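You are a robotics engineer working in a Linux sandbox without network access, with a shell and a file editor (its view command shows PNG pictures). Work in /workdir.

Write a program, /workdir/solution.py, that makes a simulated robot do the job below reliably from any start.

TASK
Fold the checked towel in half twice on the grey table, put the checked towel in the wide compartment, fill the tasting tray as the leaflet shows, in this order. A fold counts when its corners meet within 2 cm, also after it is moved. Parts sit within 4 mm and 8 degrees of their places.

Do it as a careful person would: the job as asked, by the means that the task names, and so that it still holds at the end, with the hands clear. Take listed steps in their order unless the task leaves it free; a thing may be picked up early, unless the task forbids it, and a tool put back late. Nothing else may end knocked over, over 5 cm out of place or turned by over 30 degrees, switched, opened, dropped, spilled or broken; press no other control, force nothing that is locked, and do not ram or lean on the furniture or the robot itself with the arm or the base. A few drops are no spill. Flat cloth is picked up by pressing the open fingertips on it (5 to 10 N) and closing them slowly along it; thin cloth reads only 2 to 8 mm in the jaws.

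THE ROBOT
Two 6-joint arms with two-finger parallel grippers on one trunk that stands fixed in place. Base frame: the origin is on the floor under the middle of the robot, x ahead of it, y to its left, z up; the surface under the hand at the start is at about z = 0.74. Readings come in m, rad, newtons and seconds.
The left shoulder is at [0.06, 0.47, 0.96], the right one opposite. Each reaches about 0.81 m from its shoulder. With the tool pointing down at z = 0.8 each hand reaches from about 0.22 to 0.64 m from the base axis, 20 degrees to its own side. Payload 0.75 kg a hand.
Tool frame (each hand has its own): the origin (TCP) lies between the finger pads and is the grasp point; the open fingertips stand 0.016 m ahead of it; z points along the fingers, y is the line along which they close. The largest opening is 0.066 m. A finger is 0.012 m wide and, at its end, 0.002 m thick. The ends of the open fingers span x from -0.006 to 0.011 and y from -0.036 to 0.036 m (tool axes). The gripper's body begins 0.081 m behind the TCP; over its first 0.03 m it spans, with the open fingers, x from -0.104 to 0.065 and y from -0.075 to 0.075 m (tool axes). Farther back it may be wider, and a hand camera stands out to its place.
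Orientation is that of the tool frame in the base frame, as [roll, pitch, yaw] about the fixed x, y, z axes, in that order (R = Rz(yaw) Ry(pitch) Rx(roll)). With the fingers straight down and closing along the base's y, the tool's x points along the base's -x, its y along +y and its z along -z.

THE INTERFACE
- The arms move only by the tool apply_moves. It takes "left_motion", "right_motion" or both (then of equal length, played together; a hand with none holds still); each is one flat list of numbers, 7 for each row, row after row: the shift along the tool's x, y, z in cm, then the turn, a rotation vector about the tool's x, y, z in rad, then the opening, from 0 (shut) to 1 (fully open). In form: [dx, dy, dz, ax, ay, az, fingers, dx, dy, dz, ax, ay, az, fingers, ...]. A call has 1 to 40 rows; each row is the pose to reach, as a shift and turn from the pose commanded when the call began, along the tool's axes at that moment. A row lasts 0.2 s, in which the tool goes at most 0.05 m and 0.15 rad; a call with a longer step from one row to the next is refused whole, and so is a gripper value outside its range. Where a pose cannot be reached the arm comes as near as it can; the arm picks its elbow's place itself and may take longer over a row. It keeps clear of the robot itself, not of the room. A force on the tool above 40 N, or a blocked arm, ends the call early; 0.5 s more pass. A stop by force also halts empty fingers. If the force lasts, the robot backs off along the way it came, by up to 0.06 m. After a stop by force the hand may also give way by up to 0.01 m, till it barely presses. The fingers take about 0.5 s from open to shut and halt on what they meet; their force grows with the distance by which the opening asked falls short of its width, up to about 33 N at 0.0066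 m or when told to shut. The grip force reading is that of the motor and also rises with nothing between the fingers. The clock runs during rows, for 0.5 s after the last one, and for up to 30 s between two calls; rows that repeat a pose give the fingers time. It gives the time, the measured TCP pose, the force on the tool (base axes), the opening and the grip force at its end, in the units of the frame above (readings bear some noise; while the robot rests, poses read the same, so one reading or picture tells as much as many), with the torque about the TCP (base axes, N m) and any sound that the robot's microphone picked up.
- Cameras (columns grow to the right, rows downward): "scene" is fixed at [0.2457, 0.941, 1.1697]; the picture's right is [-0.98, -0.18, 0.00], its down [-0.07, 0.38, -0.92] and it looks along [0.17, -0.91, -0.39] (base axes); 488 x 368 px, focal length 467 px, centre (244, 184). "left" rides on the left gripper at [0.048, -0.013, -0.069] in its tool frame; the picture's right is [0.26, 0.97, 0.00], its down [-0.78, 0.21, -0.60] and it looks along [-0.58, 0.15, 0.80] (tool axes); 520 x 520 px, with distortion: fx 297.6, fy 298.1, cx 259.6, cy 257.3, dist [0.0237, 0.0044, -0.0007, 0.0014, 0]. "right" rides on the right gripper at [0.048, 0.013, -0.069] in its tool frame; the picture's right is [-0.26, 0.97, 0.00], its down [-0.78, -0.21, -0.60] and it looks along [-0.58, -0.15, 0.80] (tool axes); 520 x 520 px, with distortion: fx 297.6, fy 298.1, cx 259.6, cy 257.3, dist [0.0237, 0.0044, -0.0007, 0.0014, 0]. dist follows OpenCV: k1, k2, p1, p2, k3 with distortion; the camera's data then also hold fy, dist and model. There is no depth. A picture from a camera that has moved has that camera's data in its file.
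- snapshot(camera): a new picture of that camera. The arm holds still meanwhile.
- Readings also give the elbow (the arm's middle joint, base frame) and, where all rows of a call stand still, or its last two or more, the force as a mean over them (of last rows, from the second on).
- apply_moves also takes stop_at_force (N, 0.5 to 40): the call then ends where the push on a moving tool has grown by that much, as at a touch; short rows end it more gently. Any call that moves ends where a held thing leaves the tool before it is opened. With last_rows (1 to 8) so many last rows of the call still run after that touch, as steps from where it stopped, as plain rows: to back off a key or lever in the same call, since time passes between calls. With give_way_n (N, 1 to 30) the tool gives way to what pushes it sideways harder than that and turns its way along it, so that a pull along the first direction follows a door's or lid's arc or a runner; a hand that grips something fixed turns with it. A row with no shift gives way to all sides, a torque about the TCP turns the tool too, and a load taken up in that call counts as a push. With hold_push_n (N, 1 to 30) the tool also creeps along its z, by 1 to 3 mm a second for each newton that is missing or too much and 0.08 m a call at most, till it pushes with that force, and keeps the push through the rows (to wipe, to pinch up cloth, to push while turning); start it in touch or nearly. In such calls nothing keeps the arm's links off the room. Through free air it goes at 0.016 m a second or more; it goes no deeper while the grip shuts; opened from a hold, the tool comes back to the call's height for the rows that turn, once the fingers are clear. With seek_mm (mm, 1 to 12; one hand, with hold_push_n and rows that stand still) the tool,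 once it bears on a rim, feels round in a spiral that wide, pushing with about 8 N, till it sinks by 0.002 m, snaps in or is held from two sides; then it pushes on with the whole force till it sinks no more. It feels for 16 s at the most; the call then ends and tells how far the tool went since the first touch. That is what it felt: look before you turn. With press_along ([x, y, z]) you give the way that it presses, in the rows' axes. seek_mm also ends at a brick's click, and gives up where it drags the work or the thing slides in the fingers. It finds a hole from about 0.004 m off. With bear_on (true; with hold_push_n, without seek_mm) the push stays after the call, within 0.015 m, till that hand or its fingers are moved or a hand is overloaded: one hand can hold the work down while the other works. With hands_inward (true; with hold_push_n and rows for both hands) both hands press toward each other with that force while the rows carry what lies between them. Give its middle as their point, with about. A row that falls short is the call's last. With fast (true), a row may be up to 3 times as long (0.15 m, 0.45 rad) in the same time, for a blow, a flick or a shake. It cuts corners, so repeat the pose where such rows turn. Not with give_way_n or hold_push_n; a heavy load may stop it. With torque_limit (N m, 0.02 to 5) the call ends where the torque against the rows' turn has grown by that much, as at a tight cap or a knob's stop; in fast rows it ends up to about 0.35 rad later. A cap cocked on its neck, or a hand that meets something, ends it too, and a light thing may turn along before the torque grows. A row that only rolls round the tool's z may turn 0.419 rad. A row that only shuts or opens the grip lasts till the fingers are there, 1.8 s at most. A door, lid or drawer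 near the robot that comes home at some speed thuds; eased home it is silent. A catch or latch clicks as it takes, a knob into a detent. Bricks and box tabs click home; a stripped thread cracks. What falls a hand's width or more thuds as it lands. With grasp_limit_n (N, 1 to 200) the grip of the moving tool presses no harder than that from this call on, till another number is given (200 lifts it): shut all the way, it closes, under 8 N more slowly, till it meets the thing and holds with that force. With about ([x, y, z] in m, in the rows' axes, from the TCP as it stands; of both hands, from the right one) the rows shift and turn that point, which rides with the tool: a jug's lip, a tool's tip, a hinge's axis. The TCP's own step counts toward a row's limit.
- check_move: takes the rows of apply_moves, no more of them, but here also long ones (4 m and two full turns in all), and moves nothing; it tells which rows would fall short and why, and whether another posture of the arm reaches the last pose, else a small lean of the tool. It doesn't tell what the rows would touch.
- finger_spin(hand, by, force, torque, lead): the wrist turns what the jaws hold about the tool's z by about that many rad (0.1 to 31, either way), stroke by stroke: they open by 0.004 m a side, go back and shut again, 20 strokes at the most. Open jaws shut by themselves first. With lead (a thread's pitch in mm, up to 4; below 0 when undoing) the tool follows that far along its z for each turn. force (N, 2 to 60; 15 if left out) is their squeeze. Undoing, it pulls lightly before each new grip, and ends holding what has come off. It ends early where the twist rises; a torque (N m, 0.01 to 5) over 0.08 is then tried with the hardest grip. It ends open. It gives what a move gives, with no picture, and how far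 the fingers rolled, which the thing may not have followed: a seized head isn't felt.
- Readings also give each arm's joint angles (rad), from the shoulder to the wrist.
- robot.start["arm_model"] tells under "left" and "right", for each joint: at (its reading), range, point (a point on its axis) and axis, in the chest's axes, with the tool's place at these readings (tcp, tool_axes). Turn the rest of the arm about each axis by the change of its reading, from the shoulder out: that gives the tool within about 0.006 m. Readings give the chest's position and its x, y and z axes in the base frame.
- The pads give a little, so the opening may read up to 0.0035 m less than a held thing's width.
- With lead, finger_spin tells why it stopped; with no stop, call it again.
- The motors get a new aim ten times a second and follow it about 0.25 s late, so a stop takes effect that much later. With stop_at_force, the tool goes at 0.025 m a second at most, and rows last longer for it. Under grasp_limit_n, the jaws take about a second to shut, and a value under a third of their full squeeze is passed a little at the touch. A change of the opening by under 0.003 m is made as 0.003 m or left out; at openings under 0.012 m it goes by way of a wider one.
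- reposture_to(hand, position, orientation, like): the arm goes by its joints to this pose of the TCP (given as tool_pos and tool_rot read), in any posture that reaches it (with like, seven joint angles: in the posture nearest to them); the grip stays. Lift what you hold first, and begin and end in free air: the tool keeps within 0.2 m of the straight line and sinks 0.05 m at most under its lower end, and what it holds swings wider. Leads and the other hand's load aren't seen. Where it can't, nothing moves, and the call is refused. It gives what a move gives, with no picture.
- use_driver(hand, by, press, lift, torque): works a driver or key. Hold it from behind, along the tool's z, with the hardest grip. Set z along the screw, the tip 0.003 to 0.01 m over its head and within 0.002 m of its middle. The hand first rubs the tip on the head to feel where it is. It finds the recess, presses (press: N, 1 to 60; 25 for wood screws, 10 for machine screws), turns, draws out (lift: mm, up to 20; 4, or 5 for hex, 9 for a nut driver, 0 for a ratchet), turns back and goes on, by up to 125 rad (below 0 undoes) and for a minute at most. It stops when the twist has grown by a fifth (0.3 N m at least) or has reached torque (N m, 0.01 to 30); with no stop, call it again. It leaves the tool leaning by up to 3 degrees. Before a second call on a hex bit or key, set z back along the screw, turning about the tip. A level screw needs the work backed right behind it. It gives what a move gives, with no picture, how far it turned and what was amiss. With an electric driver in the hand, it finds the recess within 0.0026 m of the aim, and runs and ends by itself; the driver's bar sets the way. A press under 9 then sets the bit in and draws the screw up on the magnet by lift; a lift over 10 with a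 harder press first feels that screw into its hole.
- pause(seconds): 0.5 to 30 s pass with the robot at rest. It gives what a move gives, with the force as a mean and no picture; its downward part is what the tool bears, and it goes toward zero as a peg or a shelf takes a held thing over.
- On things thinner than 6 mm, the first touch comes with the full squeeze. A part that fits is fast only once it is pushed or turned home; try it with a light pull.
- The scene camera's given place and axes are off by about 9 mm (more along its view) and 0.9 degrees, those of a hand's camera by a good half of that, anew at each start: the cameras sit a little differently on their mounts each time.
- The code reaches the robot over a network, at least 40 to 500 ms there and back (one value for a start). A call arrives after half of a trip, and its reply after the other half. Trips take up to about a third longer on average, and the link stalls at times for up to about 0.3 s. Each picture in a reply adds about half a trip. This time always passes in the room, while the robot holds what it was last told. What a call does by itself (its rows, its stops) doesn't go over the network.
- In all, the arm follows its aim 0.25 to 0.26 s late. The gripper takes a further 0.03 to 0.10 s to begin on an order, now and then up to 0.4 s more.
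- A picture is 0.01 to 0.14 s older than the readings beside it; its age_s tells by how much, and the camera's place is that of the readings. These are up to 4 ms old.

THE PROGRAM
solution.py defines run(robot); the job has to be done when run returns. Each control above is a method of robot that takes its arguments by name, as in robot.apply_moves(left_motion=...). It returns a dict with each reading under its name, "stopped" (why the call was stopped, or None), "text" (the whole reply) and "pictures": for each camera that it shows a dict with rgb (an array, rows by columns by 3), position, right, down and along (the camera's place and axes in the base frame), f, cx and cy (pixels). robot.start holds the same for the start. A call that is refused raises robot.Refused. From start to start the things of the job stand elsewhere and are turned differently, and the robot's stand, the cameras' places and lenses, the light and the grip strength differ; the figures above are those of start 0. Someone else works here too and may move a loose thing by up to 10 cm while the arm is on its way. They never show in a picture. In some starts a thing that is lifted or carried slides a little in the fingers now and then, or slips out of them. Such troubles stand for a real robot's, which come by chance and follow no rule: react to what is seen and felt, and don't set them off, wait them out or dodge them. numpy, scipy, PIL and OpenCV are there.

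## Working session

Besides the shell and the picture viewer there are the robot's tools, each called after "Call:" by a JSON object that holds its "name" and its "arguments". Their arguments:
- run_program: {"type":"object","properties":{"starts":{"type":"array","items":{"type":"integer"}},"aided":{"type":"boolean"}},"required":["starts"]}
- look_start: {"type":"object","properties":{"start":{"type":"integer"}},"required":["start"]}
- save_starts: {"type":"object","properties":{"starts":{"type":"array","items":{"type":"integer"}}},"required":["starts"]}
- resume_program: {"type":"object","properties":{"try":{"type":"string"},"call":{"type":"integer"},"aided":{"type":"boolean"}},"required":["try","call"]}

Start 0 reads:
time: 0.0
left_tool_pos: [0.3534, 0.2223, 1.0672]
left_tool_rot: [3.133, -0.012, 3.138]
left_contact_force: [-1.0, 0.4, -0.7]
left_moment: [0.0, 0.0, -0.01]
left_grip_width: 0.066
left_gripper_force: 0.0
left_joint angles: [0.7, 0.093, 0.0, 1.433, 0.002, 1.632, 0.696]
left_elbow: [0.127, 0.414, 1.2531]
right_tool_pos: [0.3205, -0.1469, 1.0364]
right_tool_rot: [-3.129, -0.01, -3.138]
right_contact_force: [-0.6, -0.2, -0.2]
right_moment: [-0.04, -0.01, 0.0]
right_grip_width: 0.066
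right_gripper_force: 0.1
right_joint angles: [0.892, 0.202, 0.0, 1.388, 0.002, 1.567, 0.887]
right_elbow: [0.134, -0.3781, 1.2419]
chest position: [0.0001, -0.0001, 0.9601]
chest axes: [[1.0, -0.0004, 0.0], [0.0004, 1.0, 0.0], [0.0, 0.0, 1.0]]
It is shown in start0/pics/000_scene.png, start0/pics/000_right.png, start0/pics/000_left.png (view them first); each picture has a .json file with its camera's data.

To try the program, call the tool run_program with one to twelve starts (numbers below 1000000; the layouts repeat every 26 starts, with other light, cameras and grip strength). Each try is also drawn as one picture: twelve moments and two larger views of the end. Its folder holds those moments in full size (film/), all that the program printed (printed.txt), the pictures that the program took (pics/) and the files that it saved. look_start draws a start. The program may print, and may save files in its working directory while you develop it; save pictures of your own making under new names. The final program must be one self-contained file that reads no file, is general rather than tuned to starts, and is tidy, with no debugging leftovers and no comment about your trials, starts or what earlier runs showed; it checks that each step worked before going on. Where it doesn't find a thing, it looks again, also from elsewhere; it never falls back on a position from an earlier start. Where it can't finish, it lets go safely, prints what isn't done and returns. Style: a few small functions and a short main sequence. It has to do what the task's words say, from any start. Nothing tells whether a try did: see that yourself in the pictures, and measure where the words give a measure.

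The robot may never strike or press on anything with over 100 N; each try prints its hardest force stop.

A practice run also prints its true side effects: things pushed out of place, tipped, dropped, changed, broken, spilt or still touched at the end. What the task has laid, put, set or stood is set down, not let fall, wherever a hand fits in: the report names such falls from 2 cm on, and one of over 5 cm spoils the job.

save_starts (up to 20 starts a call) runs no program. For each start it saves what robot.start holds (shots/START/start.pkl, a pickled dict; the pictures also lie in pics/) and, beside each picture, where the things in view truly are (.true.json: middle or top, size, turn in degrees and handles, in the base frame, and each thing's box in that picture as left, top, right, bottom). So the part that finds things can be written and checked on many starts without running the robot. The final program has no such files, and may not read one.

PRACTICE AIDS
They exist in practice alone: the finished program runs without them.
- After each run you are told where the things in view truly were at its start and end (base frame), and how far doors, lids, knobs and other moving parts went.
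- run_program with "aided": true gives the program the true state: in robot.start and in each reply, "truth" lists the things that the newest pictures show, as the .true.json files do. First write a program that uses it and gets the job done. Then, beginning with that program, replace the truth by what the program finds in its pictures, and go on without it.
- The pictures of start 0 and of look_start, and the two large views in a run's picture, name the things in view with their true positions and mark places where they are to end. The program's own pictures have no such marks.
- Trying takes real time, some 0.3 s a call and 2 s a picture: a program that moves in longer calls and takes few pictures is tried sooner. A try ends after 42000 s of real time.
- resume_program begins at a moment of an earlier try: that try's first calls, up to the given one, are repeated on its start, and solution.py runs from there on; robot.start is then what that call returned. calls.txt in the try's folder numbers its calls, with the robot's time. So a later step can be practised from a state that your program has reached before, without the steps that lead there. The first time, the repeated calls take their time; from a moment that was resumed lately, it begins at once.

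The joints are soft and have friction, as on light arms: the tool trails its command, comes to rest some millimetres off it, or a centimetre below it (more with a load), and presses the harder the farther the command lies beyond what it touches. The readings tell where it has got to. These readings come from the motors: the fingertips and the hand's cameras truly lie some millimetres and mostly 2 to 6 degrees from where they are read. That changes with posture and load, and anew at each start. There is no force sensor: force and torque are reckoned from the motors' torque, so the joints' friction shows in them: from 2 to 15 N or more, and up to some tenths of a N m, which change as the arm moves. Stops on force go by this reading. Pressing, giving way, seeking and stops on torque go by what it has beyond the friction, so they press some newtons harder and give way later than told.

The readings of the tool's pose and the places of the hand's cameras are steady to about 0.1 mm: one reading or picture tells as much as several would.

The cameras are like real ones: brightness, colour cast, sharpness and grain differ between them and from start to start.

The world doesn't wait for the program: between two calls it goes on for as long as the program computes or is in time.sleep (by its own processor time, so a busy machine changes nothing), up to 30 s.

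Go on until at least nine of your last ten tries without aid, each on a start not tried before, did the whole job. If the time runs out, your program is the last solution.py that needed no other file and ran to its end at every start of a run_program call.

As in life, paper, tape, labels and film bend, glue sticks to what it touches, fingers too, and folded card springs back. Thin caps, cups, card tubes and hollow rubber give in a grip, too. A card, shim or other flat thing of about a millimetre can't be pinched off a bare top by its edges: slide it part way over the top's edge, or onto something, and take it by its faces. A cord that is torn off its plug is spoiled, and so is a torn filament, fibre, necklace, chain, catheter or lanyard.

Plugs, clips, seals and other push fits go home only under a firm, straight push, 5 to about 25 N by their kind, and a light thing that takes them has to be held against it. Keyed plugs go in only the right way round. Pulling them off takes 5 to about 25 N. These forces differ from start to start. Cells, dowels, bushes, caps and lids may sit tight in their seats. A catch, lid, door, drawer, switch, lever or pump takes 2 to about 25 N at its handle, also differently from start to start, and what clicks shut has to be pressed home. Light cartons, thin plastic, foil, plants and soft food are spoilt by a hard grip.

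```bash
cd /workdir; ls -laR . | head -50; nproc; free -g; python3 -c "import cv2, numpy, scipy; print(cv2.__version__, numpy.__version__, scipy.__version__)"; cat start0/pics/*.json
```

```text
.:
total 16
drwxr-xr-x  4 agent agent 4096 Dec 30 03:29 .
drwxr-xr-x 22 root  root  4096 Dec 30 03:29 ..
drwxr-xr-x  2 agent agent 4096 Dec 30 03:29 pics
drwxr-xr-x  3 agent agent 4096 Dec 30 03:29 start0

./pics:
total 8
drwxr-xr-x 2 agent agent 4096 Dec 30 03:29 .
drwxr-xr-x 4 agent agent 4096 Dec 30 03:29 ..

./start0:
total 12
drwxr-xr-x 3 agent agent 4096 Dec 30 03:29 .
drwxr-xr-x 4 agent agent 4096 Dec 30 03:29 ..
drwxr-xr-x 2 agent agent 4096 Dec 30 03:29 pics

./start0/pics:
total 964
drwxr-xr-x 2 agent agent   4096 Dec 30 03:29 .
drwxr-xr-x 3 agent agent   4096 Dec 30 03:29 ..
-rw-r--r-- 1 agent agent    275 Jan  1  1970 000_left.json
-rw-r--r-- 1 agent agent 333881 Jan  1  1970 000_left.png
-rw-r--r-- 1 agent agent    277 Jan  1  1970 000_right.json
-rw-r--r-- 1 agent agent 329728 Jan  1  1970 000_right.png
-rw-r--r-- 1 agent agent    197 Jan  1  1970 000_scene.json
-rw-r--r-- 1 agent agent 295691 Jan  1  1970 000_scene.png
2
               total        used        free      shared  buff/cache   available
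Mem:               3           0           3           0           0           3
Swap:              0           0           0
4.12.0 2.3.5 1.16.1
{"position": [0.3076, 0.2105, 1.1364], "right": [-0.2541, 0.9671, 0.0109], "down": [0.7833, 0.1991, 0.5888], "along": [0.5673, 0.1582, -0.8082], "f": 297.6, "cx": 259.6, "cy": 257.3, "fy": 298.1, "dist": [0.0237, 0.0044, -0.0007, 0.0014, 0], "model": "radial", "age_s": 0.12}{"position": [0.2733, -0.1343, 1.1066], "right": [0.2514, 0.9678, -0.0144], "down": [0.7829, -0.1945, 0.591], "along": [0.569, -0.1599, -0.8066], "f": 297.6, "cx": 259.6, "cy": 257.3, "fy": 298.1, "dist": [0.0237, 0.0044, -0.0007, 0.0014, 0], "model": "radial", "age_s": 0.124}{"position": [0.2457, 0.941, 1.1697], "right": [-0.9829, -0.1841, 0.0], "down": [-0.0716, 0.3824, -0.9212], "along": [0.1696, -0.9054, -0.3891], "f": 466.8, "cx": 244.0, "cy": 184.0, "age_s": 0.11}
```

View /workdir/start0/pics/000_scene.png

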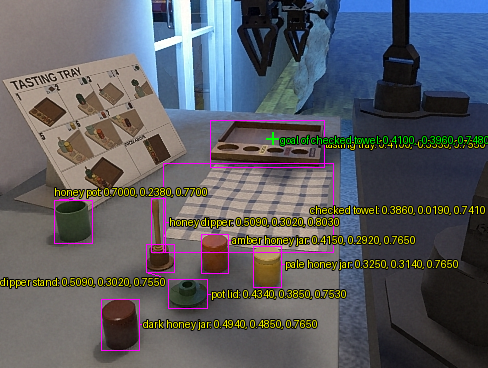

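View /workdir/start0/pics/000_right.png

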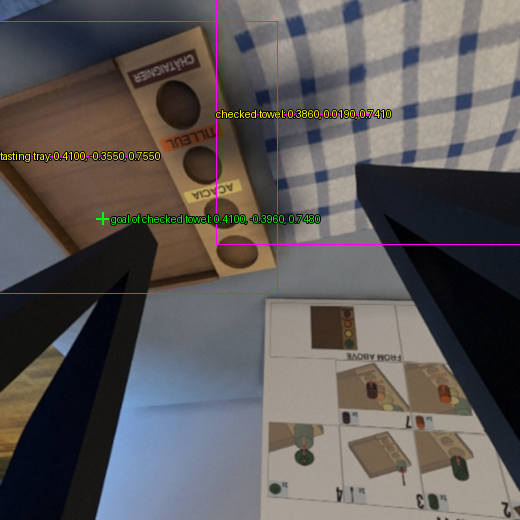

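View /workdir/start0/pics/000_left.png

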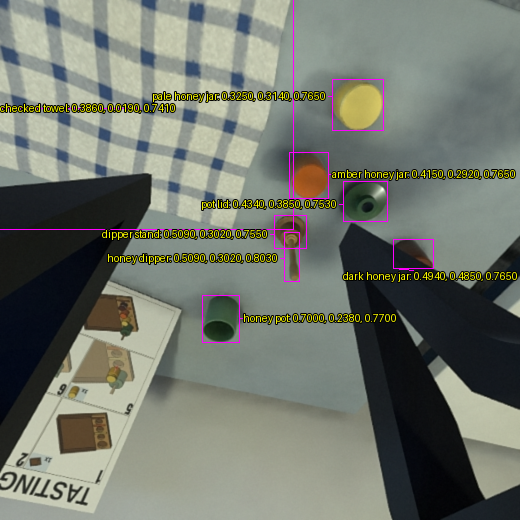

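Call:
{"name": "save_starts", "arguments": {"starts": [0,1,2,3,4,5,6,7,8,9,10,11,12,13,14,15,16,17,18,19]}}

```text
shots/0: start.pkl, pics/000_scene.true.json, pics/000_right.true.json, pics/000_left.true.json
shots/1: start.pkl, pics/000_scene.true.json, pics/000_right.true.json, pics/000_left.true.json
shots/2: start.pkl, pics/000_scene.true.json, pics/000_right.true.json, pics/000_left.true.json
shots/3: start.pkl, pics/000_scene.true.json, pics/000_right.true.json, pics/000_left.true.json
shots/4: start.pkl, pics/000_scene.true.json, pics/000_right.true.json, pics/000_left.true.json
shots/5: start.pkl, pics/000_scene.true.json, pics/000_right.true.json, pics/000_left.true.json
shots/6: start.pkl, pics/000_scene.true.json, pics/000_right.true.json, pics/000_left.true.json
shots/7: start.pkl, pics/000_scene.true.json, pics/000_right.true.json, pics/000_left.true.json
shots/8: start.pkl, pics/000_scene.true.json, pics/000_right.true.json, pics/000_left.true.json
shots/9: start.pkl, pics/000_scene.true.json, pics/000_right.true.json, pics/000_left.true.json
shots/10: start.pkl, pics/000_scene.true.json, pics/000_right.true.json, pics/000_left.true.json
shots/11: start.pkl, pics/000_scene.true.json, pics/000_right.true.json, pics/000_left.true.json
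shots/12: start.pkl, pics/000_scene.true.json, pics/000_right.true.json, pics/000_left.true.json
shots/13: start.pkl, pics/000_scene.true.json, pics/000_right.true.json, pics/000_left.true.json
shots/14: start.pkl, pics/000_scene.true.json, pics/000_right.true.json, pics/000_left.true.json
shots/15: start.pkl, pics/000_scene.true.json, pics/000_right.true.json, pics/000_left.true.json
shots/16: start.pkl, pics/000_scene.true.json, pics/000_right.true.json, pics/000_left.true.json
shots/17: start.pkl, pics/000_scene.true.json, pics/000_right.true.json, pics/000_left.true.json
shots/18: start.pkl, pics/000_scene.true.json, pics/000_right.true.json, pics/000_left.true.json
shots/19: start.pkl, pics/000_scene.true.json, pics/000_right.true.json, pics/000_left.true.json
```

```bash
cd /workdir; ls -R shots | head -40; cat shots/0/pics/*true.json
```

```text
shots:
0
1
10
11
12
13
14
15
16
17
18
19
2
3
4
5
6
7
8
9

shots/0:
pics
start.pkl

shots/0/pics:
000_left.json
000_left.png
000_left.true.json
000_right.json
000_right.png
000_right.true.json
000_scene.json
000_scene.png
000_scene.true.json

shots/1:
pics
start.pkl
{"time_s": 0.0, "things": [{"name": "checked towel", "centre": [0.386, 0.019, 0.741], "corners": [[0.231, -0.188, 0.741], [0.532, -0.186, 0.741], [0.535, 0.216, 0.741], [0.233, 0.214, 0.742]], "top_z": 0.742, "own_corners": [[0.231, -0.188, 0.741], [0.532, -0.186, 0.741], [0.535, 0.216, 0.741], [0.233, 0.214, 0.742]], "lies_open": 1.0, "box": [-12, -16, 293, 229]}, {"name": "grey table", "top": [0.585, -0.05, 0.74], "size": [1.34, 0.73], "yaw": -90.0}, {"name": "wide compartment", "top": [0.41, -0.396, 0.748], "size": [0.194, 0.27], "yaw": -90.0}, {"name": "honey pot", "centre": [0.7, 0.238, 0.77], "size": [0.058, 0.058, 0.06], "yaw": 88.0, "tilt": 0, "foot_top_z":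 [0.74, 0.8], "box": [202, 295, 239, 342]}, {"name": "honey dipper", "centre": [0.509, 0.302, 0.803], "size": [0.021, 0.021, 0.115], "yaw": -83.0, "tilt": 0, "foot_top_z": [0.746, 0.861], "box": [284, 232, 299, 281]}, {"name": "pot lid", "centre": [0.434, 0.385, 0.753], "size": [0.058, 0.058, 0.026], "yaw": 16.0, "tilt": 0, "foot_top_z": [0.74, 0.766], "box": [343, 181, 387, 221]}, {"name": "pale honey jar", "centre": [0.325, 0.314, 0.765], "size": [0.044, 0.044, 0.051], "yaw": 99.0, "tilt": 0, "foot_top_z": [0.74, 0.791], "box": [332, 79, 383, 130]}, {"name": "amber honey jar", "centre": [0.415, 0.292, 0.765], "size": [0.044, 0.044, 0.051], "yaw": 18.0, "tilt": 0, "foot_top_z": [0.74, 0.791], "box": [289, 152, 328, 198]}, {"name": "dark honey jar", "centre": [0.494, 0.485, 0.765], "size": [0.044, 0.044, 0.051], "yaw": 90.0, "tilt": 0, "foot_top_z": [0.74, 0.791], "box": [393, 239, 433, 268]}, {"name": "tasting tray", "centre": [0.41, -0.355, 0.755], "size": [0.296, 0.29, 0.03], "yaw": -90.0, "tilt": 0, "foot_top_z": [0.74, 0.77]}, {"name": "dipper stand", "centre": [0.509, 0.302, 0.755], "size": [0.048, 0.048, 0.03], "yaw": -83.0, "tilt": 0, "foot_top_z": [0.74, 0.77], "box": [274, 215, 306, 248]}]}{"time_s": 0.0, "things": [{"name": "checked towel", "centre": [0.386, 0.019, 0.741], "corners": [[0.231, -0.188, 0.741], [0.532, -0.186, 0.741], [0.535, 0.216, 0.741], [0.233, 0.214, 0.742]], "top_z": 0.742, "own_corners": [[0.231, -0.188, 0.741], [0.532, -0.186, 0.741], [0.535, 0.216, 0.741], [0.233, 0.214, 0.742]], "lies_open": 1.0, "box": [216, -17, 534, 244]}, {"name": "grey table", "top": [0.585, -0.05, 0.74], "size": [1.34, 0.73], "yaw": -90.0}, {"name": "wide compartment", "top": [0.41, -0.396, 0.748], "size": [0.194, 0.27], "yaw": -90.0}, {"name": "honey pot", "centre":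 [0.7, 0.238, 0.77], "size": [0.058, 0.058, 0.06], "yaw": 88.0, "tilt": 0, "foot_top_z": [0.74, 0.8]}, {"name": "honey dipper", "centre": [0.509, 0.302, 0.803], "size": [0.021, 0.021, 0.115], "yaw": -83.0, "tilt": 0, "foot_top_z": [0.746, 0.861]}, {"name": "pot lid", "centre": [0.434, 0.385, 0.753], "size": [0.058, 0.058, 0.026], "yaw": 16.0, "tilt": 0, "foot_top_z": [0.74, 0.766]}, {"name": "pale honey jar", "centre": [0.325, 0.314, 0.765], "size": [0.044, 0.044, 0.051], "yaw": 99.0, "tilt": 0, "foot_top_z": [0.74, 0.791]}, {"name": "amber honey jar", "centre": [0.415, 0.292, 0.765], "size": [0.044, 0.044, 0.051], "yaw": 18.0, "tilt": 0, "foot_top_z": [0.74, 0.791]}, {"name": "dark honey jar", "centre": [0.494, 0.485, 0.765], "size": [0.044, 0.044, 0.051], "yaw": 90.0, "tilt": 0, "foot_top_z": [0.74, 0.791]}, {"name": "tasting tray", "centre": [0.41, -0.355, 0.755], "size": [0.296, 0.29, 0.03], "yaw": -90.0, "tilt": 0, "foot_top_z": [0.74, 0.77], "box": [-10, 21, 277, 293]}, {"name": "dipper stand", "centre": [0.509, 0.302, 0.755], "size": [0.048, 0.048, 0.03], "yaw": -83.0, "tilt": 0, "foot_top_z": [0.74, 0.77]}]}{"time_s": 0.0, "things": [{"name": "checked towel", "centre": [0.386, 0.019, 0.741], "corners": [[0.231, -0.188, 0.741], [0.532, -0.186, 0.741], [0.535, 0.216, 0.741], [0.233, 0.214, 0.742]], "top_z": 0.742, "own_corners": [[0.231, -0.188, 0.741], [0.532, -0.186, 0.741], [0.535, 0.216, 0.741], [0.233, 0.214, 0.742]], "lies_open": 1.0, "box": [163, 163, 333, 252]}, {"name": "grey table", "top": [0.585, -0.05, 0.74], "size": [1.34, 0.73], "yaw": -90.0}, {"name": "wide compartment", "top": [0.41, -0.396, 0.748], "size": [0.194, 0.27], "yaw": -90.0}, {"name": "honey pot", "centre": [0.7, 0.238, 0.77], "size": [0.058, 0.058, 0.06], "yaw": 88.0, "tilt": 0, "foot_top_z":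 [0.74, 0.8], "box": [54, 200, 92, 243]}, {"name": "honey dipper", "centre": [0.509, 0.302, 0.803], "size": [0.021, 0.021, 0.115], "yaw": -83.0, "tilt": 0, "foot_top_z": [0.746, 0.861], "box": [151, 198, 165, 252]}, {"name": "pot lid", "centre": [0.434, 0.385, 0.753], "size": [0.058, 0.058, 0.026], "yaw": 16.0, "tilt": 0, "foot_top_z": [0.74, 0.766], "box": [168, 279, 207, 308]}, {"name": "pale honey jar", "centre": [0.325, 0.314, 0.765], "size": [0.044, 0.044, 0.051], "yaw": 99.0, "tilt": 0, "foot_top_z": [0.74, 0.791], "box": [253, 246, 281, 287]}, {"name": "amber honey jar", "centre": [0.415, 0.292, 0.765], "size": [0.044, 0.044, 0.051], "yaw": 18.0, "tilt": 0, "foot_top_z": [0.74, 0.791], "box": [201, 234, 228, 273]}, {"name": "dark honey jar", "centre": [0.494, 0.485, 0.765], "size": [0.044, 0.044, 0.051], "yaw": 90.0, "tilt": 0, "foot_top_z": [0.74, 0.791], "box": [101, 299, 139, 350]}, {"name": "tasting tray", "centre": [0.41, -0.355, 0.755], "size": [0.296, 0.29, 0.03], "yaw": -90.0, "tilt": 0, "foot_top_z": [0.74, 0.77], "box": [210, 120, 324, 167]}, {"name": "dipper stand", "centre": [0.509, 0.302, 0.755], "size": [0.048, 0.048, 0.03], "yaw": -83.0, "tilt": 0, "foot_top_z": [0.74, 0.77], "box": [146, 244, 174, 272]}]}
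```

Call:
{"name": "save_starts", "arguments": {"starts": [20,21,22,23,24,25,26,27,28,29,30,31,32,33,34,35,36,37,38,39]}}

```text
shots/20: start.pkl, pics/000_scene.true.json, pics/000_right.true.json, pics/000_left.true.json
shots/21: start.pkl, pics/000_scene.true.json, pics/000_right.true.json, pics/000_left.true.json
shots/22: start.pkl, pics/000_scene.true.json, pics/000_right.true.json, pics/000_left.true.json
shots/23: start.pkl, pics/000_scene.true.json, pics/000_right.true.json, pics/000_left.true.json
shots/24: start.pkl, pics/000_scene.true.json, pics/000_right.true.json, pics/000_left.true.json
shots/25: start.pkl, pics/000_scene.true.json, pics/000_right.true.json, pics/000_left.true.json
shots/26: start.pkl, pics/000_scene.true.json, pics/000_right.true.json, pics/000_left.true.json
shots/27: start.pkl, pics/000_scene.true.json, pics/000_right.true.json, pics/000_left.true.json
shots/28: start.pkl, pics/000_scene.true.json, pics/000_right.true.json, pics/000_left.true.json
shots/29: start.pkl, pics/000_scene.true.json, pics/000_right.true.json, pics/000_left.true.json
shots/30: start.pkl, pics/000_scene.true.json, pics/000_right.true.json, pics/000_left.true.json
shots/31: start.pkl, pics/000_scene.true.json, pics/000_right.true.json, pics/000_left.true.json
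shots/32: start.pkl, pics/000_scene.true.json, pics/000_right.true.json, pics/000_left.true.json
shots/33: start.pkl, pics/000_scene.true.json, pics/000_right.true.json, pics/000_left.true.json
shots/34: start.pkl, pics/000_scene.true.json, pics/000_right.true.json, pics/000_left.true.json
shots/35: start.pkl, pics/000_scene.true.json, pics/000_right.true.json, pics/000_left.true.json
shots/36: start.pkl, pics/000_scene.true.json, pics/000_right.true.json, pics/000_left.true.json
shots/37: start.pkl, pics/000_scene.true.json, pics/000_right.true.json, pics/000_left.true.json
shots/38: start.pkl, pics/000_scene.true.json, pics/000_right.true.json, pics/000_left.true.json
shots/39: start.pkl, pics/000_scene.true.json, pics/000_right.true.json, pics/000_left.true.json
```

```bash
cd /workdir; mkdir -p dev; cat > dev/mont.py <<'E'
import sys, cv2, numpy as np
def mont(files, out, cols, scale=1.0, labels=None):
    ims=[cv2.imread(f) if isinstance(f,str) else f for f in files]
    ims=[cv2.resize(i,None,fx=scale,fy=scale,interpolation=cv2.INTER_AREA if scale<1 else cv2.INTER_CUBIC) for i in ims]
    h=max(i.shape[0] for i in ims); w=max(i.shape[1] for i in ims)
    rows=(len(ims)+cols-1)//cols
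    M=np.zeros((rows*h,cols*w,3),np.uint8)
    for k,i in enumerate(ims):
        r,c=divmod(k,cols)
        M[r*h:r*h+i.shape[0],c*w:c*w+i.shape[1]]=i
        if labels: 
            cv2.putText(M,str(labels[k]),(c*w+4,r*h+16),0,0.5,(0,0,0),3)
            cv2.putText(M,str(labels[k]),(c*w+4,r*h+16),0,0.5,(0,255,255),1)
    cv2.imwrite(out,M)
if __name__=='__main__':
    out=sys.argv[1]; cols=int(sys.argv[2]); sc=float(sys.argv[3]); fs=sys.argv[4:]
    mont(fs,out,cols,sc,[f.split('/')[-3][-8:]+'/'+f.split('/')[-1][:-4] if f.count('/')>=2 else f for f in fs])
E
python3 dev/mont.py dev/m.png 3 1 $(for i in 0 1 2 3 4 5 6 7 8; do echo shots/$i/pics/000_scene.png; done)
python3 - <<'E'
import pickle
s=pickle.load(open('shots/0/start.pkl','rb'))
for k,v in s.items():
    if k=='pictures': print({c:list(v[c].keys()) for c in v})
    else: print(k,repr(v))
E
```

```text
stopped None
text 'time: 0.0\nleft_tool_pos: [0.3534, 0.2223, 1.0672]\nleft_tool_rot: [3.133, -0.012, 3.138]\nleft_contact_force: [-1.0, 0.4, -0.7]\nleft_moment: [0.0, 0.0, -0.01]\nleft_grip_width: 0.066\nleft_gripper_force: 0.0\nleft_joint angles: [0.7, 0.093, 0.0, 1.433, 0.002, 1.632, 0.696]\nleft_elbow: [0.127, 0.414, 1.2531]\nright_tool_pos: [0.3205, -0.1469, 1.0364]\nright_tool_rot: [-3.129, -0.01, -3.138]\nright_contact_force: [-0.6, -0.2, -0.2]\nright_moment: [-0.04, -0.01, 0.0]\nright_grip_width: 0.066\nright_gripper_force: 0.1\nright_joint angles: [0.892, 0.202, 0.0, 1.388, 0.002, 1.567, 0.887]\nright_elbow: [0.134, -0.3781, 1.2419]\nchest position: [0.0001, -0.0001, 0.9601]\nchest axes: [[1.0, -0.0004, 0.0], [0.0004, 1.0, 0.0], [0.0, 0.0, 1.0]]'
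time 0.0
left_tool_pos [0.3534, 0.2223, 1.0672]
left_tool_rot [3.133, -0.012, 3.138]
left_contact_force [-1.0, 0.4, -0.7]
left_moment [0.0, 0.0, -0.01]
left_grip_width 0.066
left_gripper_force 0.0
left_joint angles [0.7, 0.093, 0.0, 1.433, 0.002, 1.632, 0.696]
left_elbow [0.127, 0.414, 1.2531]
right_tool_pos [0.3205, -0.1469, 1.0364]
right_tool_rot [-3.129, -0.01, -3.138]
right_contact_force [-0.6, -0.2, -0.2]
right_moment [-0.04, -0.01, 0.0]
right_grip_width 0.066
right_gripper_force 0.1
right_joint angles [0.892, 0.202, 0.0, 1.388, 0.002, 1.567, 0.887]
right_elbow [0.134, -0.3781, 1.2419]
chest position [0.0001, -0.0001, 0.9601]
chest axes [[1.0, -0.0004, 0.0], [0.0004, 1.0, 0.0], [0.0, 0.0, 1.0]]
{'scene': ['position', 'right', 'down', 'along', 'f', 'cx', 'cy', 'age_s', 'rgb'], 'right': ['position', 'right', 'down', 'along', 'f', 'cx', 'cy', 'fy', 'dist', 'model', 'age_s', 'rgb'], 'left': ['position', 'right', 'down', 'along', 'f', 'cx', 'cy', 'fy', 'dist', 'model', 'age_s', 'rgb']}
arm_model {'left': {'at': [0.6997, 0.09303, 0.0, 1.43239, 0.00175, 1.63171, 0.69621], 'range': [[-3.05433, 3.05433], [-1.81514, 1.22173], [0.0, 0.0], [0.03491, 3.10669], [-3.05433, 3.05433], [-1.8326, 2.19911], [-3.05433, 3.05433]], 'point': [[0.06, 0.47, -0.048], [0.06, 0.47, 0.0], [0.06, 0.47, 0.0], [0.1267, 0.4139, 0.2932], [0.2795, 0.2852, 0.3023], [0.3559, 0.2209, 0.3068], [0.3546, 0.2218, 0.2021]], 'axis': [[0.0, 0.0, -1.0], [0.644, 0.765, 0.0], [0.0, 0.0, 0.0], [0.644, 0.765, 0.0], [-0.7642, 0.6434, -0.0455], [0.6441, 0.7649, -0.0017], [0.013, -0.0086, 0.9999]], 'slides': [False, False, False, False, False, False, False], 'tcp': [0.3534, 0.2226, 0.1071], 'tool_axes': [[-0.9999, 0.0027, 0.0122], [0.0028, 1.0, 0.0086], [-0.0122, 0.0086, -0.9999]]}, 'right': {'at': [0.89204, 0.20193, 0.0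, 1.38841, 0.00175, 1.56748, 0.88733], 'range': [[-3.05433, 3.05433], [-1.81514, 1.22173], [0.0, 0.0], [0.03491, 3.10669], [-3.05433, 3.05433], [-1.8326, 2.19911], [-3.05433, 3.05433]], 'point': [[0.06, -0.47, -0.048], [0.06, -0.47, 0.0], [0.06, -0.47, 0.0], [0.1344, -0.3778, 0.282], [0.26, -0.2221, 0.2781], [0.3227, -0.1443, 0.2761], [0.3215, -0.1455, 0.1714]], 'axis': [[0.0, 0.0, 1.0], [-0.7783, 0.6279, 0.0], [0.0, 0.0, 0.0], [-0.7783, 0.6279, 0.0], [0.6278, 0.7782, -0.0195], [-0.7783, 0.6279, 0.0017], [-0.0115, -0.0116, -0.9999]], 'slides': [False, False, False, False, False, False, False], 'tcp': [0.3205, -0.1466, 0.0764], 'tool_axes': [[-0.9999, -0.0038, 0.0107], [-0.0039, 0.9999, -0.0116], [-0.0107, -0.0116, -0.9999]]}}
```

View /workdir/dev/m.png

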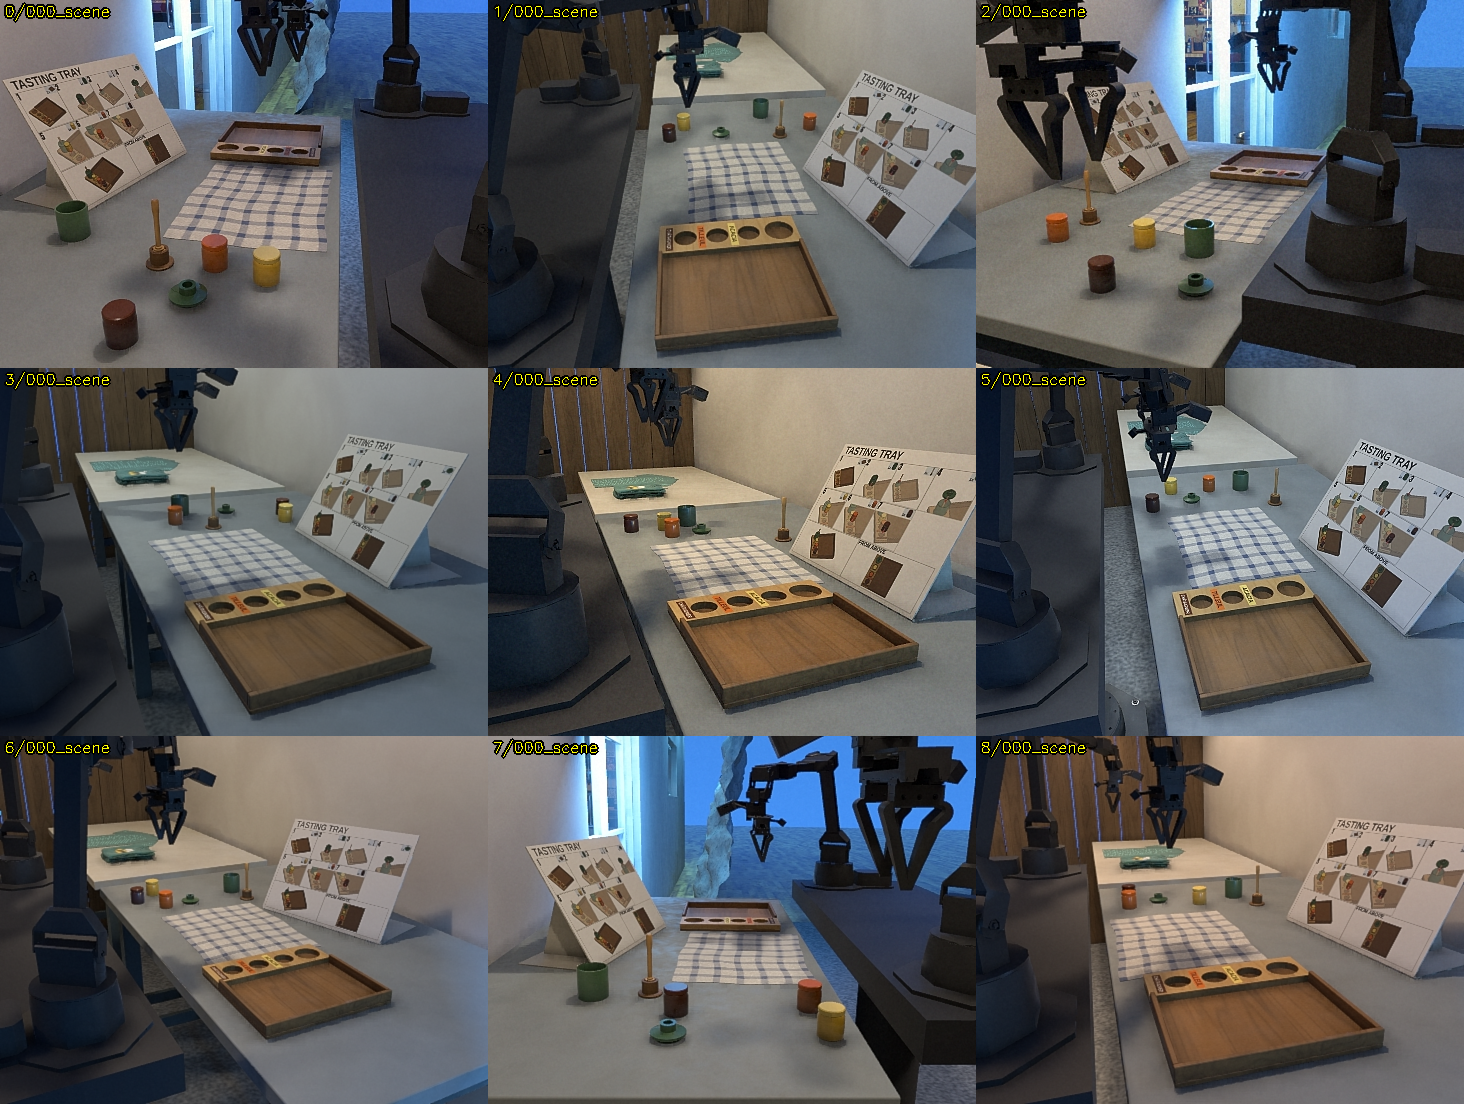

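```bash
cd /workdir; python3 - <<'E'
import json,pickle,numpy as np
for s in range(40):
    T={}
    for c in ['scene','left','right']:
        for t in json.load(open(f'shots/{s}/pics/000_{c}.true.json'))['things']: T[t['name']]=t
    st=pickle.load(open(f'shots/{s}/start.pkl','rb'))
    tw=T['checked towel']; c=np.array(tw['own_corners'])[:,:2]
    e=c[1]-c[0]; e2=c[2]-c[1]
    out=f"{s:2d} tab {T['grey table']['top']} {T['grey table']['yaw']} tw {tw['centre'][:2]} {np.linalg.norm(e):.3f}x{np.linalg.norm(e2):.3f} a{np.degrees(np.arctan2(e[1],e[0])):.0f} tray {T['tasting tray']['centre'][:2]} {T['tasting tray']['yaw']:.0f} "
    for n in ['honey pot','honey dipper','pot lid','pale honey jar','amber honey jar','dark honey jar']:
        out+= f" {T[n]['centre'][0]:.2f},{T[n]['centre'][1]:.2f}" if n in T else ' ---'
    print(out)
    if s<3 or 1: 
        sz={n:tuple(T[n].get('size',())) for n in T}
        if s==0: sz0=sz; print(sz)
        elif sz!=sz0: print({k:v for k,v in sz.items() if sz0.get(k)!=v})
E
```

```text
 0 tab [0.585, -0.05, 0.74] -90.0 tw [0.386, 0.019] 0.301x0.402 a0 tray [0.41, -0.355] -90  0.70,0.24 0.51,0.30 0.43,0.39 0.33,0.31 0.41,0.29 0.49,0.48
{'checked towel': (), 'grey table': (1.34, 0.73), 'wide compartment': (0.194, 0.27), 'honey pot': (0.058, 0.058, 0.06), 'honey dipper': (0.021, 0.021, 0.115), 'pot lid': (0.058, 0.058, 0.026), 'pale honey jar': (0.044, 0.044, 0.051), 'amber honey jar': (0.044, 0.044, 0.051), 'dark honey jar': (0.044, 0.044, 0.051), 'tasting tray': (0.296, 0.29, 0.03), 'dipper stand': (0.048, 0.048, 0.03)}
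 1 tab [0.585, -0.05, 0.74] -90.0 tw [0.48, 0.02] 0.301x0.403 a1 tray [0.41, -0.355] -90  0.61,0.45 0.64,0.27 0.45,0.30 0.33,0.37 0.76,0.31 0.28,0.28
{'folded teal t-shirt': (0.189, 0.229, 0.021)}
 2 tab [0.585, -0.05, 0.74] -90.0 tw [0.42, 0.031] 0.301x0.403 a-1 tray [0.41, -0.355] -90  0.36,0.30 0.67,0.23 0.31,0.45 0.48,0.31 0.67,0.34 0.46,0.49
{'folded teal t-shirt': (0.189, 0.229, 0.021)}
 3 tab [0.635, -0.05, 0.74] -90.0 tw [0.488, 0.018] 0.302x0.402 a1 tray [0.46, -0.355] -90  0.49,0.45 0.54,0.27 0.63,0.42 0.76,0.26 0.44,0.35 0.79,0.33
 4 tab [0.585, -0.05, 0.74] -90.0 tw [0.462, 0.022] 0.301x0.403 a-2 tray [0.41, -0.355] -90  0.47,0.42 0.67,0.14 0.49,0.31 0.39,0.39 0.40,0.30 0.30,0.41
 5 tab [0.635, -0.1, 0.74] -90.0 tw [0.514, -0.023] 0.301x0.402 a2 tray [0.46, -0.405] -90  0.65,0.36 0.72,0.20 0.46,0.29 0.40,0.38 0.54,0.37 0.33,0.24
{}
 6 tab [0.685, -0.05, 0.74] -90.0 tw [0.556, 0.013] 0.301x0.402 a0 tray [0.51, -0.355] -90  0.71,0.36 0.72,0.26 0.54,0.31 0.46,0.45 0.45,0.30 0.38,0.39
{}
 7 tab [0.585, -0.05, 0.74] -90.0 tw [0.385, 0.02] 0.301x0.402 a-2 tray [0.41, -0.355] -90  0.68,0.29 0.58,0.28 0.53,0.46 0.27,0.46 0.28,0.35 0.52,0.37
{'tray leaflet': (0.42, 0.193, 0.265), 'folded teal t-shirt': (0.189, 0.229, 0.021)}
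 8 tab [0.585, -0.05, 0.74] -90.0 tw [0.38, 0.028] 0.301x0.402 a0 tray [0.41, -0.355] -90  0.63,0.37 0.67,0.26 0.39,0.38 0.50,0.32 0.29,0.34 0.30,0.42
{'folded teal t-shirt': (0.189, 0.229, 0.021)}
 9 tab [0.635, -0.05, 0.74] -90.0 tw [0.492, 0.026] 0.302x0.402 a2 tray [0.46, -0.355] -90  0.46,0.30 0.74,0.24 0.56,0.35 0.63,0.43 0.38,0.46 0.33,0.38
10 tab [0.585, -0.05, 0.74] -90.0 tw [0.452, 0.021] 0.301x0.403 a-3 tray [0.41, -0.355] -90  0.52,0.41 0.71,0.22 0.41,0.34 0.43,0.42 0.30,0.29 0.35,0.46
{}
11 tab [0.585, -0.05, 0.74] -90.0 tw [0.427, 0.018] 0.302x0.402 a-1 tray [0.41, -0.355] -90  0.71,0.27 0.59,0.31 0.45,0.29 0.38,0.46 0.36,0.35 0.26,0.42
{'tray leaflet': (0.42, 0.193, 0.265)}
12 tab [0.585, -0.05, 0.74] -90.0 tw [0.43, 0.017] 0.301x0.402 a-2 tray [0.41, -0.355] -90  0.70,0.29 0.66,0.17 0.47,0.36 0.35,0.44 0.56,0.40 0.34,0.32Traceback (most recent call last):
  File "<stdin>", line 9, in <module>
KeyError: 'tasting tray'
```

```bash
cd /workdir; python3 dev/mont.py dev/m.png 4 0.8 $(for i in 1 2 3 4 5 6; do echo shots/$i/pics/000_right.png shots/$i/pics/000_left.png; done)
python3 - <<'E'
import json,pickle,numpy as np
for s in range(28):
    st=pickle.load(open(f'shots/{s}/start.pkl','rb'))
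    p=st['pictures']
    print(s,st['left_tool_pos'],st['left_tool_rot'],st['right_tool_pos'],st['right_tool_rot'],p['scene']['position'],p['scene']['f'],p['scene']['rgb'].shape,p['left']['f'],p['right']['f'],st['chest position'])
E
```

```text
0 [0.3534, 0.2223, 1.0672] [3.133, -0.012, 3.138] [0.3205, -0.1469, 1.0364] [-3.129, -0.01, -3.138] [0.2457 0.941  1.1697] 466.8 (368, 488, 3) 297.6 297.6 [0.0001, -0.0001, 0.9601]
1 [0.299, 0.7433, 1.0512] [-3.119, -0.017, -3.142] [0.3427, -0.0815, 1.0061] [-3.129, -0.01, -3.136] [ 0.3269 -0.9057  1.2706] 396.5 (368, 488, 3) 297.6 297.6 [-0.0002, -0.0003, 0.9599]
2 [0.2906, 0.7495, 1.0357] [-3.121, -0.021, -3.138] [0.3358, -0.1072, 1.021] [-3.129, -0.009, -3.138] [-0.005   1.1326  1.1334] 505.5 (368, 488, 3) 297.6 297.6 [-0.0003, 0.0001, 0.9601]
3 [0.4372, 0.264, 1.0022] [3.133, -0.014, 3.138] [0.3352, -0.1086, 1.0315] [-3.129, -0.009, -3.137] [ 0.1354 -0.9121  1.1142] 447.8 (368, 488, 3) 297.6 297.6 [-0.0001, 0.0001, 0.9599]
4 [0.3974, 0.2817, 1.0108] [3.133, -0.014, 3.14] [0.2803, -0.0683, 1.0802] [-3.128, -0.009, -3.136] [ 0.1324 -0.9344  1.0733] 446.3 (368, 488, 3) 297.6 297.6 [-0.0, 0.0001, 0.9601]
5 [0.3289, 0.1288, 1.0154] [3.128, -0.011, 3.138] [0.3356, -0.1069, 0.9789] [-3.128, -0.011, -3.138] [ 0.2354 -0.9802  1.2757] 406.4 (368, 488, 3) 297.6 297.6 [0.0, -0.0, 0.9601]
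6 [0.3059, 0.7367, 1.035] [-3.122, -0.021, -3.14] [0.3266, -0.1336, 1.0506] [-3.129, -0.009, -3.138] [-0.0221 -1.1814  1.2609] 505.5 (368, 488, 3) 297.6 297.6 [-0.0, -0.0002, 0.9598]
7 [0.2916, 0.7497, 1.0543] [-3.121, -0.021, -3.14] [0.3371, -0.1013, 0.976] [-3.129, -0.01, -3.138] [0.4483 1.1963 1.11  ] 505.5 (368, 488, 3) 297.6 297.6 [-0.0001, 0.0, 0.9599]
8 [0.2907, 0.7492, 1.0116] [-3.119, -0.019, -3.14] [0.3389, -0.0948, 0.9908] [-3.13, -0.009, -3.138] [ 0.1962 -0.9347  1.0802] 432.2 (368, 488, 3) 297.6 297.6 [0.0002, 0.0001, 0.9599]
9 [0.4023, 0.2771, 1.0247] [3.136, -0.014, 3.14] [0.3462, -0.0645, 0.9713] [-3.127, -0.011, -3.134] [ 0.0855 -0.871   1.2645] 404.4 (368, 488, 3) 297.6 297.6 [-0.0001, -0.0, 0.9599]
10 [0.3553, 0.2205, 1.0624] [3.131, -0.01, 3.138] [0.3267, -0.1321, 1.0126] [-3.128, -0.01, -3.138] [-0.0188  1.1991  1.3001] 505.5 (368, 488, 3) 297.6 297.6 [0.0001, 0.0, 0.9599]
11 [0.4373, 0.2724, 1.0178] [3.134, -0.014, 3.14] [0.3271, -0.1317, 0.9957] [-3.127, -0.01, -3.138] [-0.4073  1.4414  1.4274] 505.5 (368, 488, 3) 297.6 297.6 [0.0001, 0.0, 0.9599]
12 [0.3749, 0.1822, 0.9743] [3.133, -0.012, 3.138] [0.3256, -0.1352, 0.9975] [-3.131, -0.01, -3.138] [ 0.0967 -1.2219  1.3304] 505.5 (368, 488, 3) 297.6 297.6 [-0.0001, 0.0, 0.9599]
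13 [0.2882, 0.7498, 0.9707] [-3.119, -0.018, -3.14] [0.2767, -0.0829, 1.0622] [-3.13, -0.005, -3.14] [ 0.2118 -0.9125  1.1723] 432.2 (368, 488, 3) 297.6 297.6 [0.0002, -0.0, 0.96]
14 [0.301, 0.7402, 1.0077] [-3.121, -0.019, 3.142] [0.3388, -0.0974, 1.009] [-3.128, -0.01, -3.138] [ 0.1722 -1.2563  1.2234] 505.5 (368, 488, 3) 297.6 297.6 [0.0001, 0.0001, 0.9599]
15 [0.3971, 0.25, 1.0033] [3.133, -0.01, 3.14] [0.2806, -0.0657, 1.0601] [-3.128, -0.007, -3.137] [ 1.2000e-03 -1.1824e+00  1.3997e+00] 505.5 (368, 488, 3) 297.6 297.6 [-0.0001, -0.0, 0.9598]
16 [0.3657, 0.2011, 1.0358] [3.131, -0.012, 3.138] [0.2798, -0.0673, 1.0582] [-3.131, -0.007, -3.138] [ 0.3538 -0.9734  1.2344] 435.3 (368, 488, 3) 297.6 297.6 [-0.0001, -0.0, 0.96]
17 [0.3209, 0.7202, 0.9884] [-3.122, -0.021, -3.138] [0.3253, -0.1359, 1.019] [-3.129, -0.009, -3.138] [ 0.5162 -0.9579  1.2418] 392.3 (368, 488, 3) 297.6 297.6 [0.0001, -0.0001, 0.9601]
18 [0.3747, 0.1825, 0.9997] [3.129, -0.012, 3.138] [0.3444, -0.0731, 1.0223] [-3.126, -0.01, -3.138] [ 0.1681 -1.3173  1.3029] 505.5 (368, 488, 3) 297.6 297.6 [0.0001, 0.0001, 0.96]
19 [0.3719, 0.239, 0.9802] [3.135, -0.011, 3.138] [0.2822, -0.0607, 1.0478] [-3.128, -0.007, -3.138] [0.3033 0.9481 1.1601] 460.2 (368, 488, 3) 297.6 297.6 [0.0, -0.0001, 0.9601]
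20 [0.2875, 0.7513, 1.0004] [-3.119, -0.017, -3.138] [0.3471, -0.0589, 0.9972] [-3.129, -0.01, -3.136] [-0.0405  1.462   1.2604] 505.5 (368, 488, 3) 297.6 297.6 [-0.0002, -0.0004, 0.96]
21 [0.4033, 0.2703, 1.0415] [3.133, -0.016, 3.14] [0.3432, -0.0806, 0.9978] [-3.128, -0.009, -3.138] [0.1855 1.2952 1.1467] 505.5 (368, 488, 3) 297.6 297.6 [-0.0001, 0.0001, 0.96]
22 [0.4361, 0.2532, 1.0002] [3.133, -0.016, 3.138] [0.3493, -0.046, 1.0053] [-3.126, -0.01, -3.138] [ 0.2978 -0.9118  1.2298] 383.6 (368, 488, 3) 297.6 297.6 [0.0001, 0.0002, 0.9599]
23 [0.3507, 0.2274, 1.0591] [3.133, -0.01, 3.138] [0.2726, -0.0931, 1.0554] [-3.128, -0.009, -3.136] [ 0.3192 -0.9122  1.2892] 381.7 (368, 488, 3) 297.6 297.6 [0.0001, 0.0001, 0.9599]
24 [0.3611, 0.2092, 1.0282] [3.131, -0.012, 3.138] [0.2723, -0.0949, 1.0554] [-3.131, -0.007, -3.138] [0.1787 0.9795 1.2009] 410.5 (368, 488, 3) 297.6 297.6 [0.0002, -0.0, 0.9601]
25 [0.3749, 0.2923, 1.0695] [3.133, -0.012, 3.14] [0.3426, -0.0788, 0.9727] [-3.129, -0.011, -3.138] [-0.1138  1.1681  1.3339] 505.5 (368, 488, 3) 297.6 297.6 [0.0001, -0.0002, 0.9601]
26 [0.303, 0.182, 1.0812] [3.131, -0.011, 3.138] [0.2775, -0.0762, 1.0534] [-3.13, -0.007, -3.138] [0.2261 0.9211 1.2261] 423.2 (368, 488, 3) 297.6 297.6 [-0.0, 0.0, 0.9599]
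27 [0.2975, 0.742, 0.9739] [-3.12, -0.017, -3.14] [0.2828, -0.0584, 1.0721] [-3.128, -0.009, -3.138] [ 0.3935 -1.2767  1.2535] 505.5 (368, 488, 3) 297.6 297.6 [-0.0002, -0.0001, 0.9602]
```

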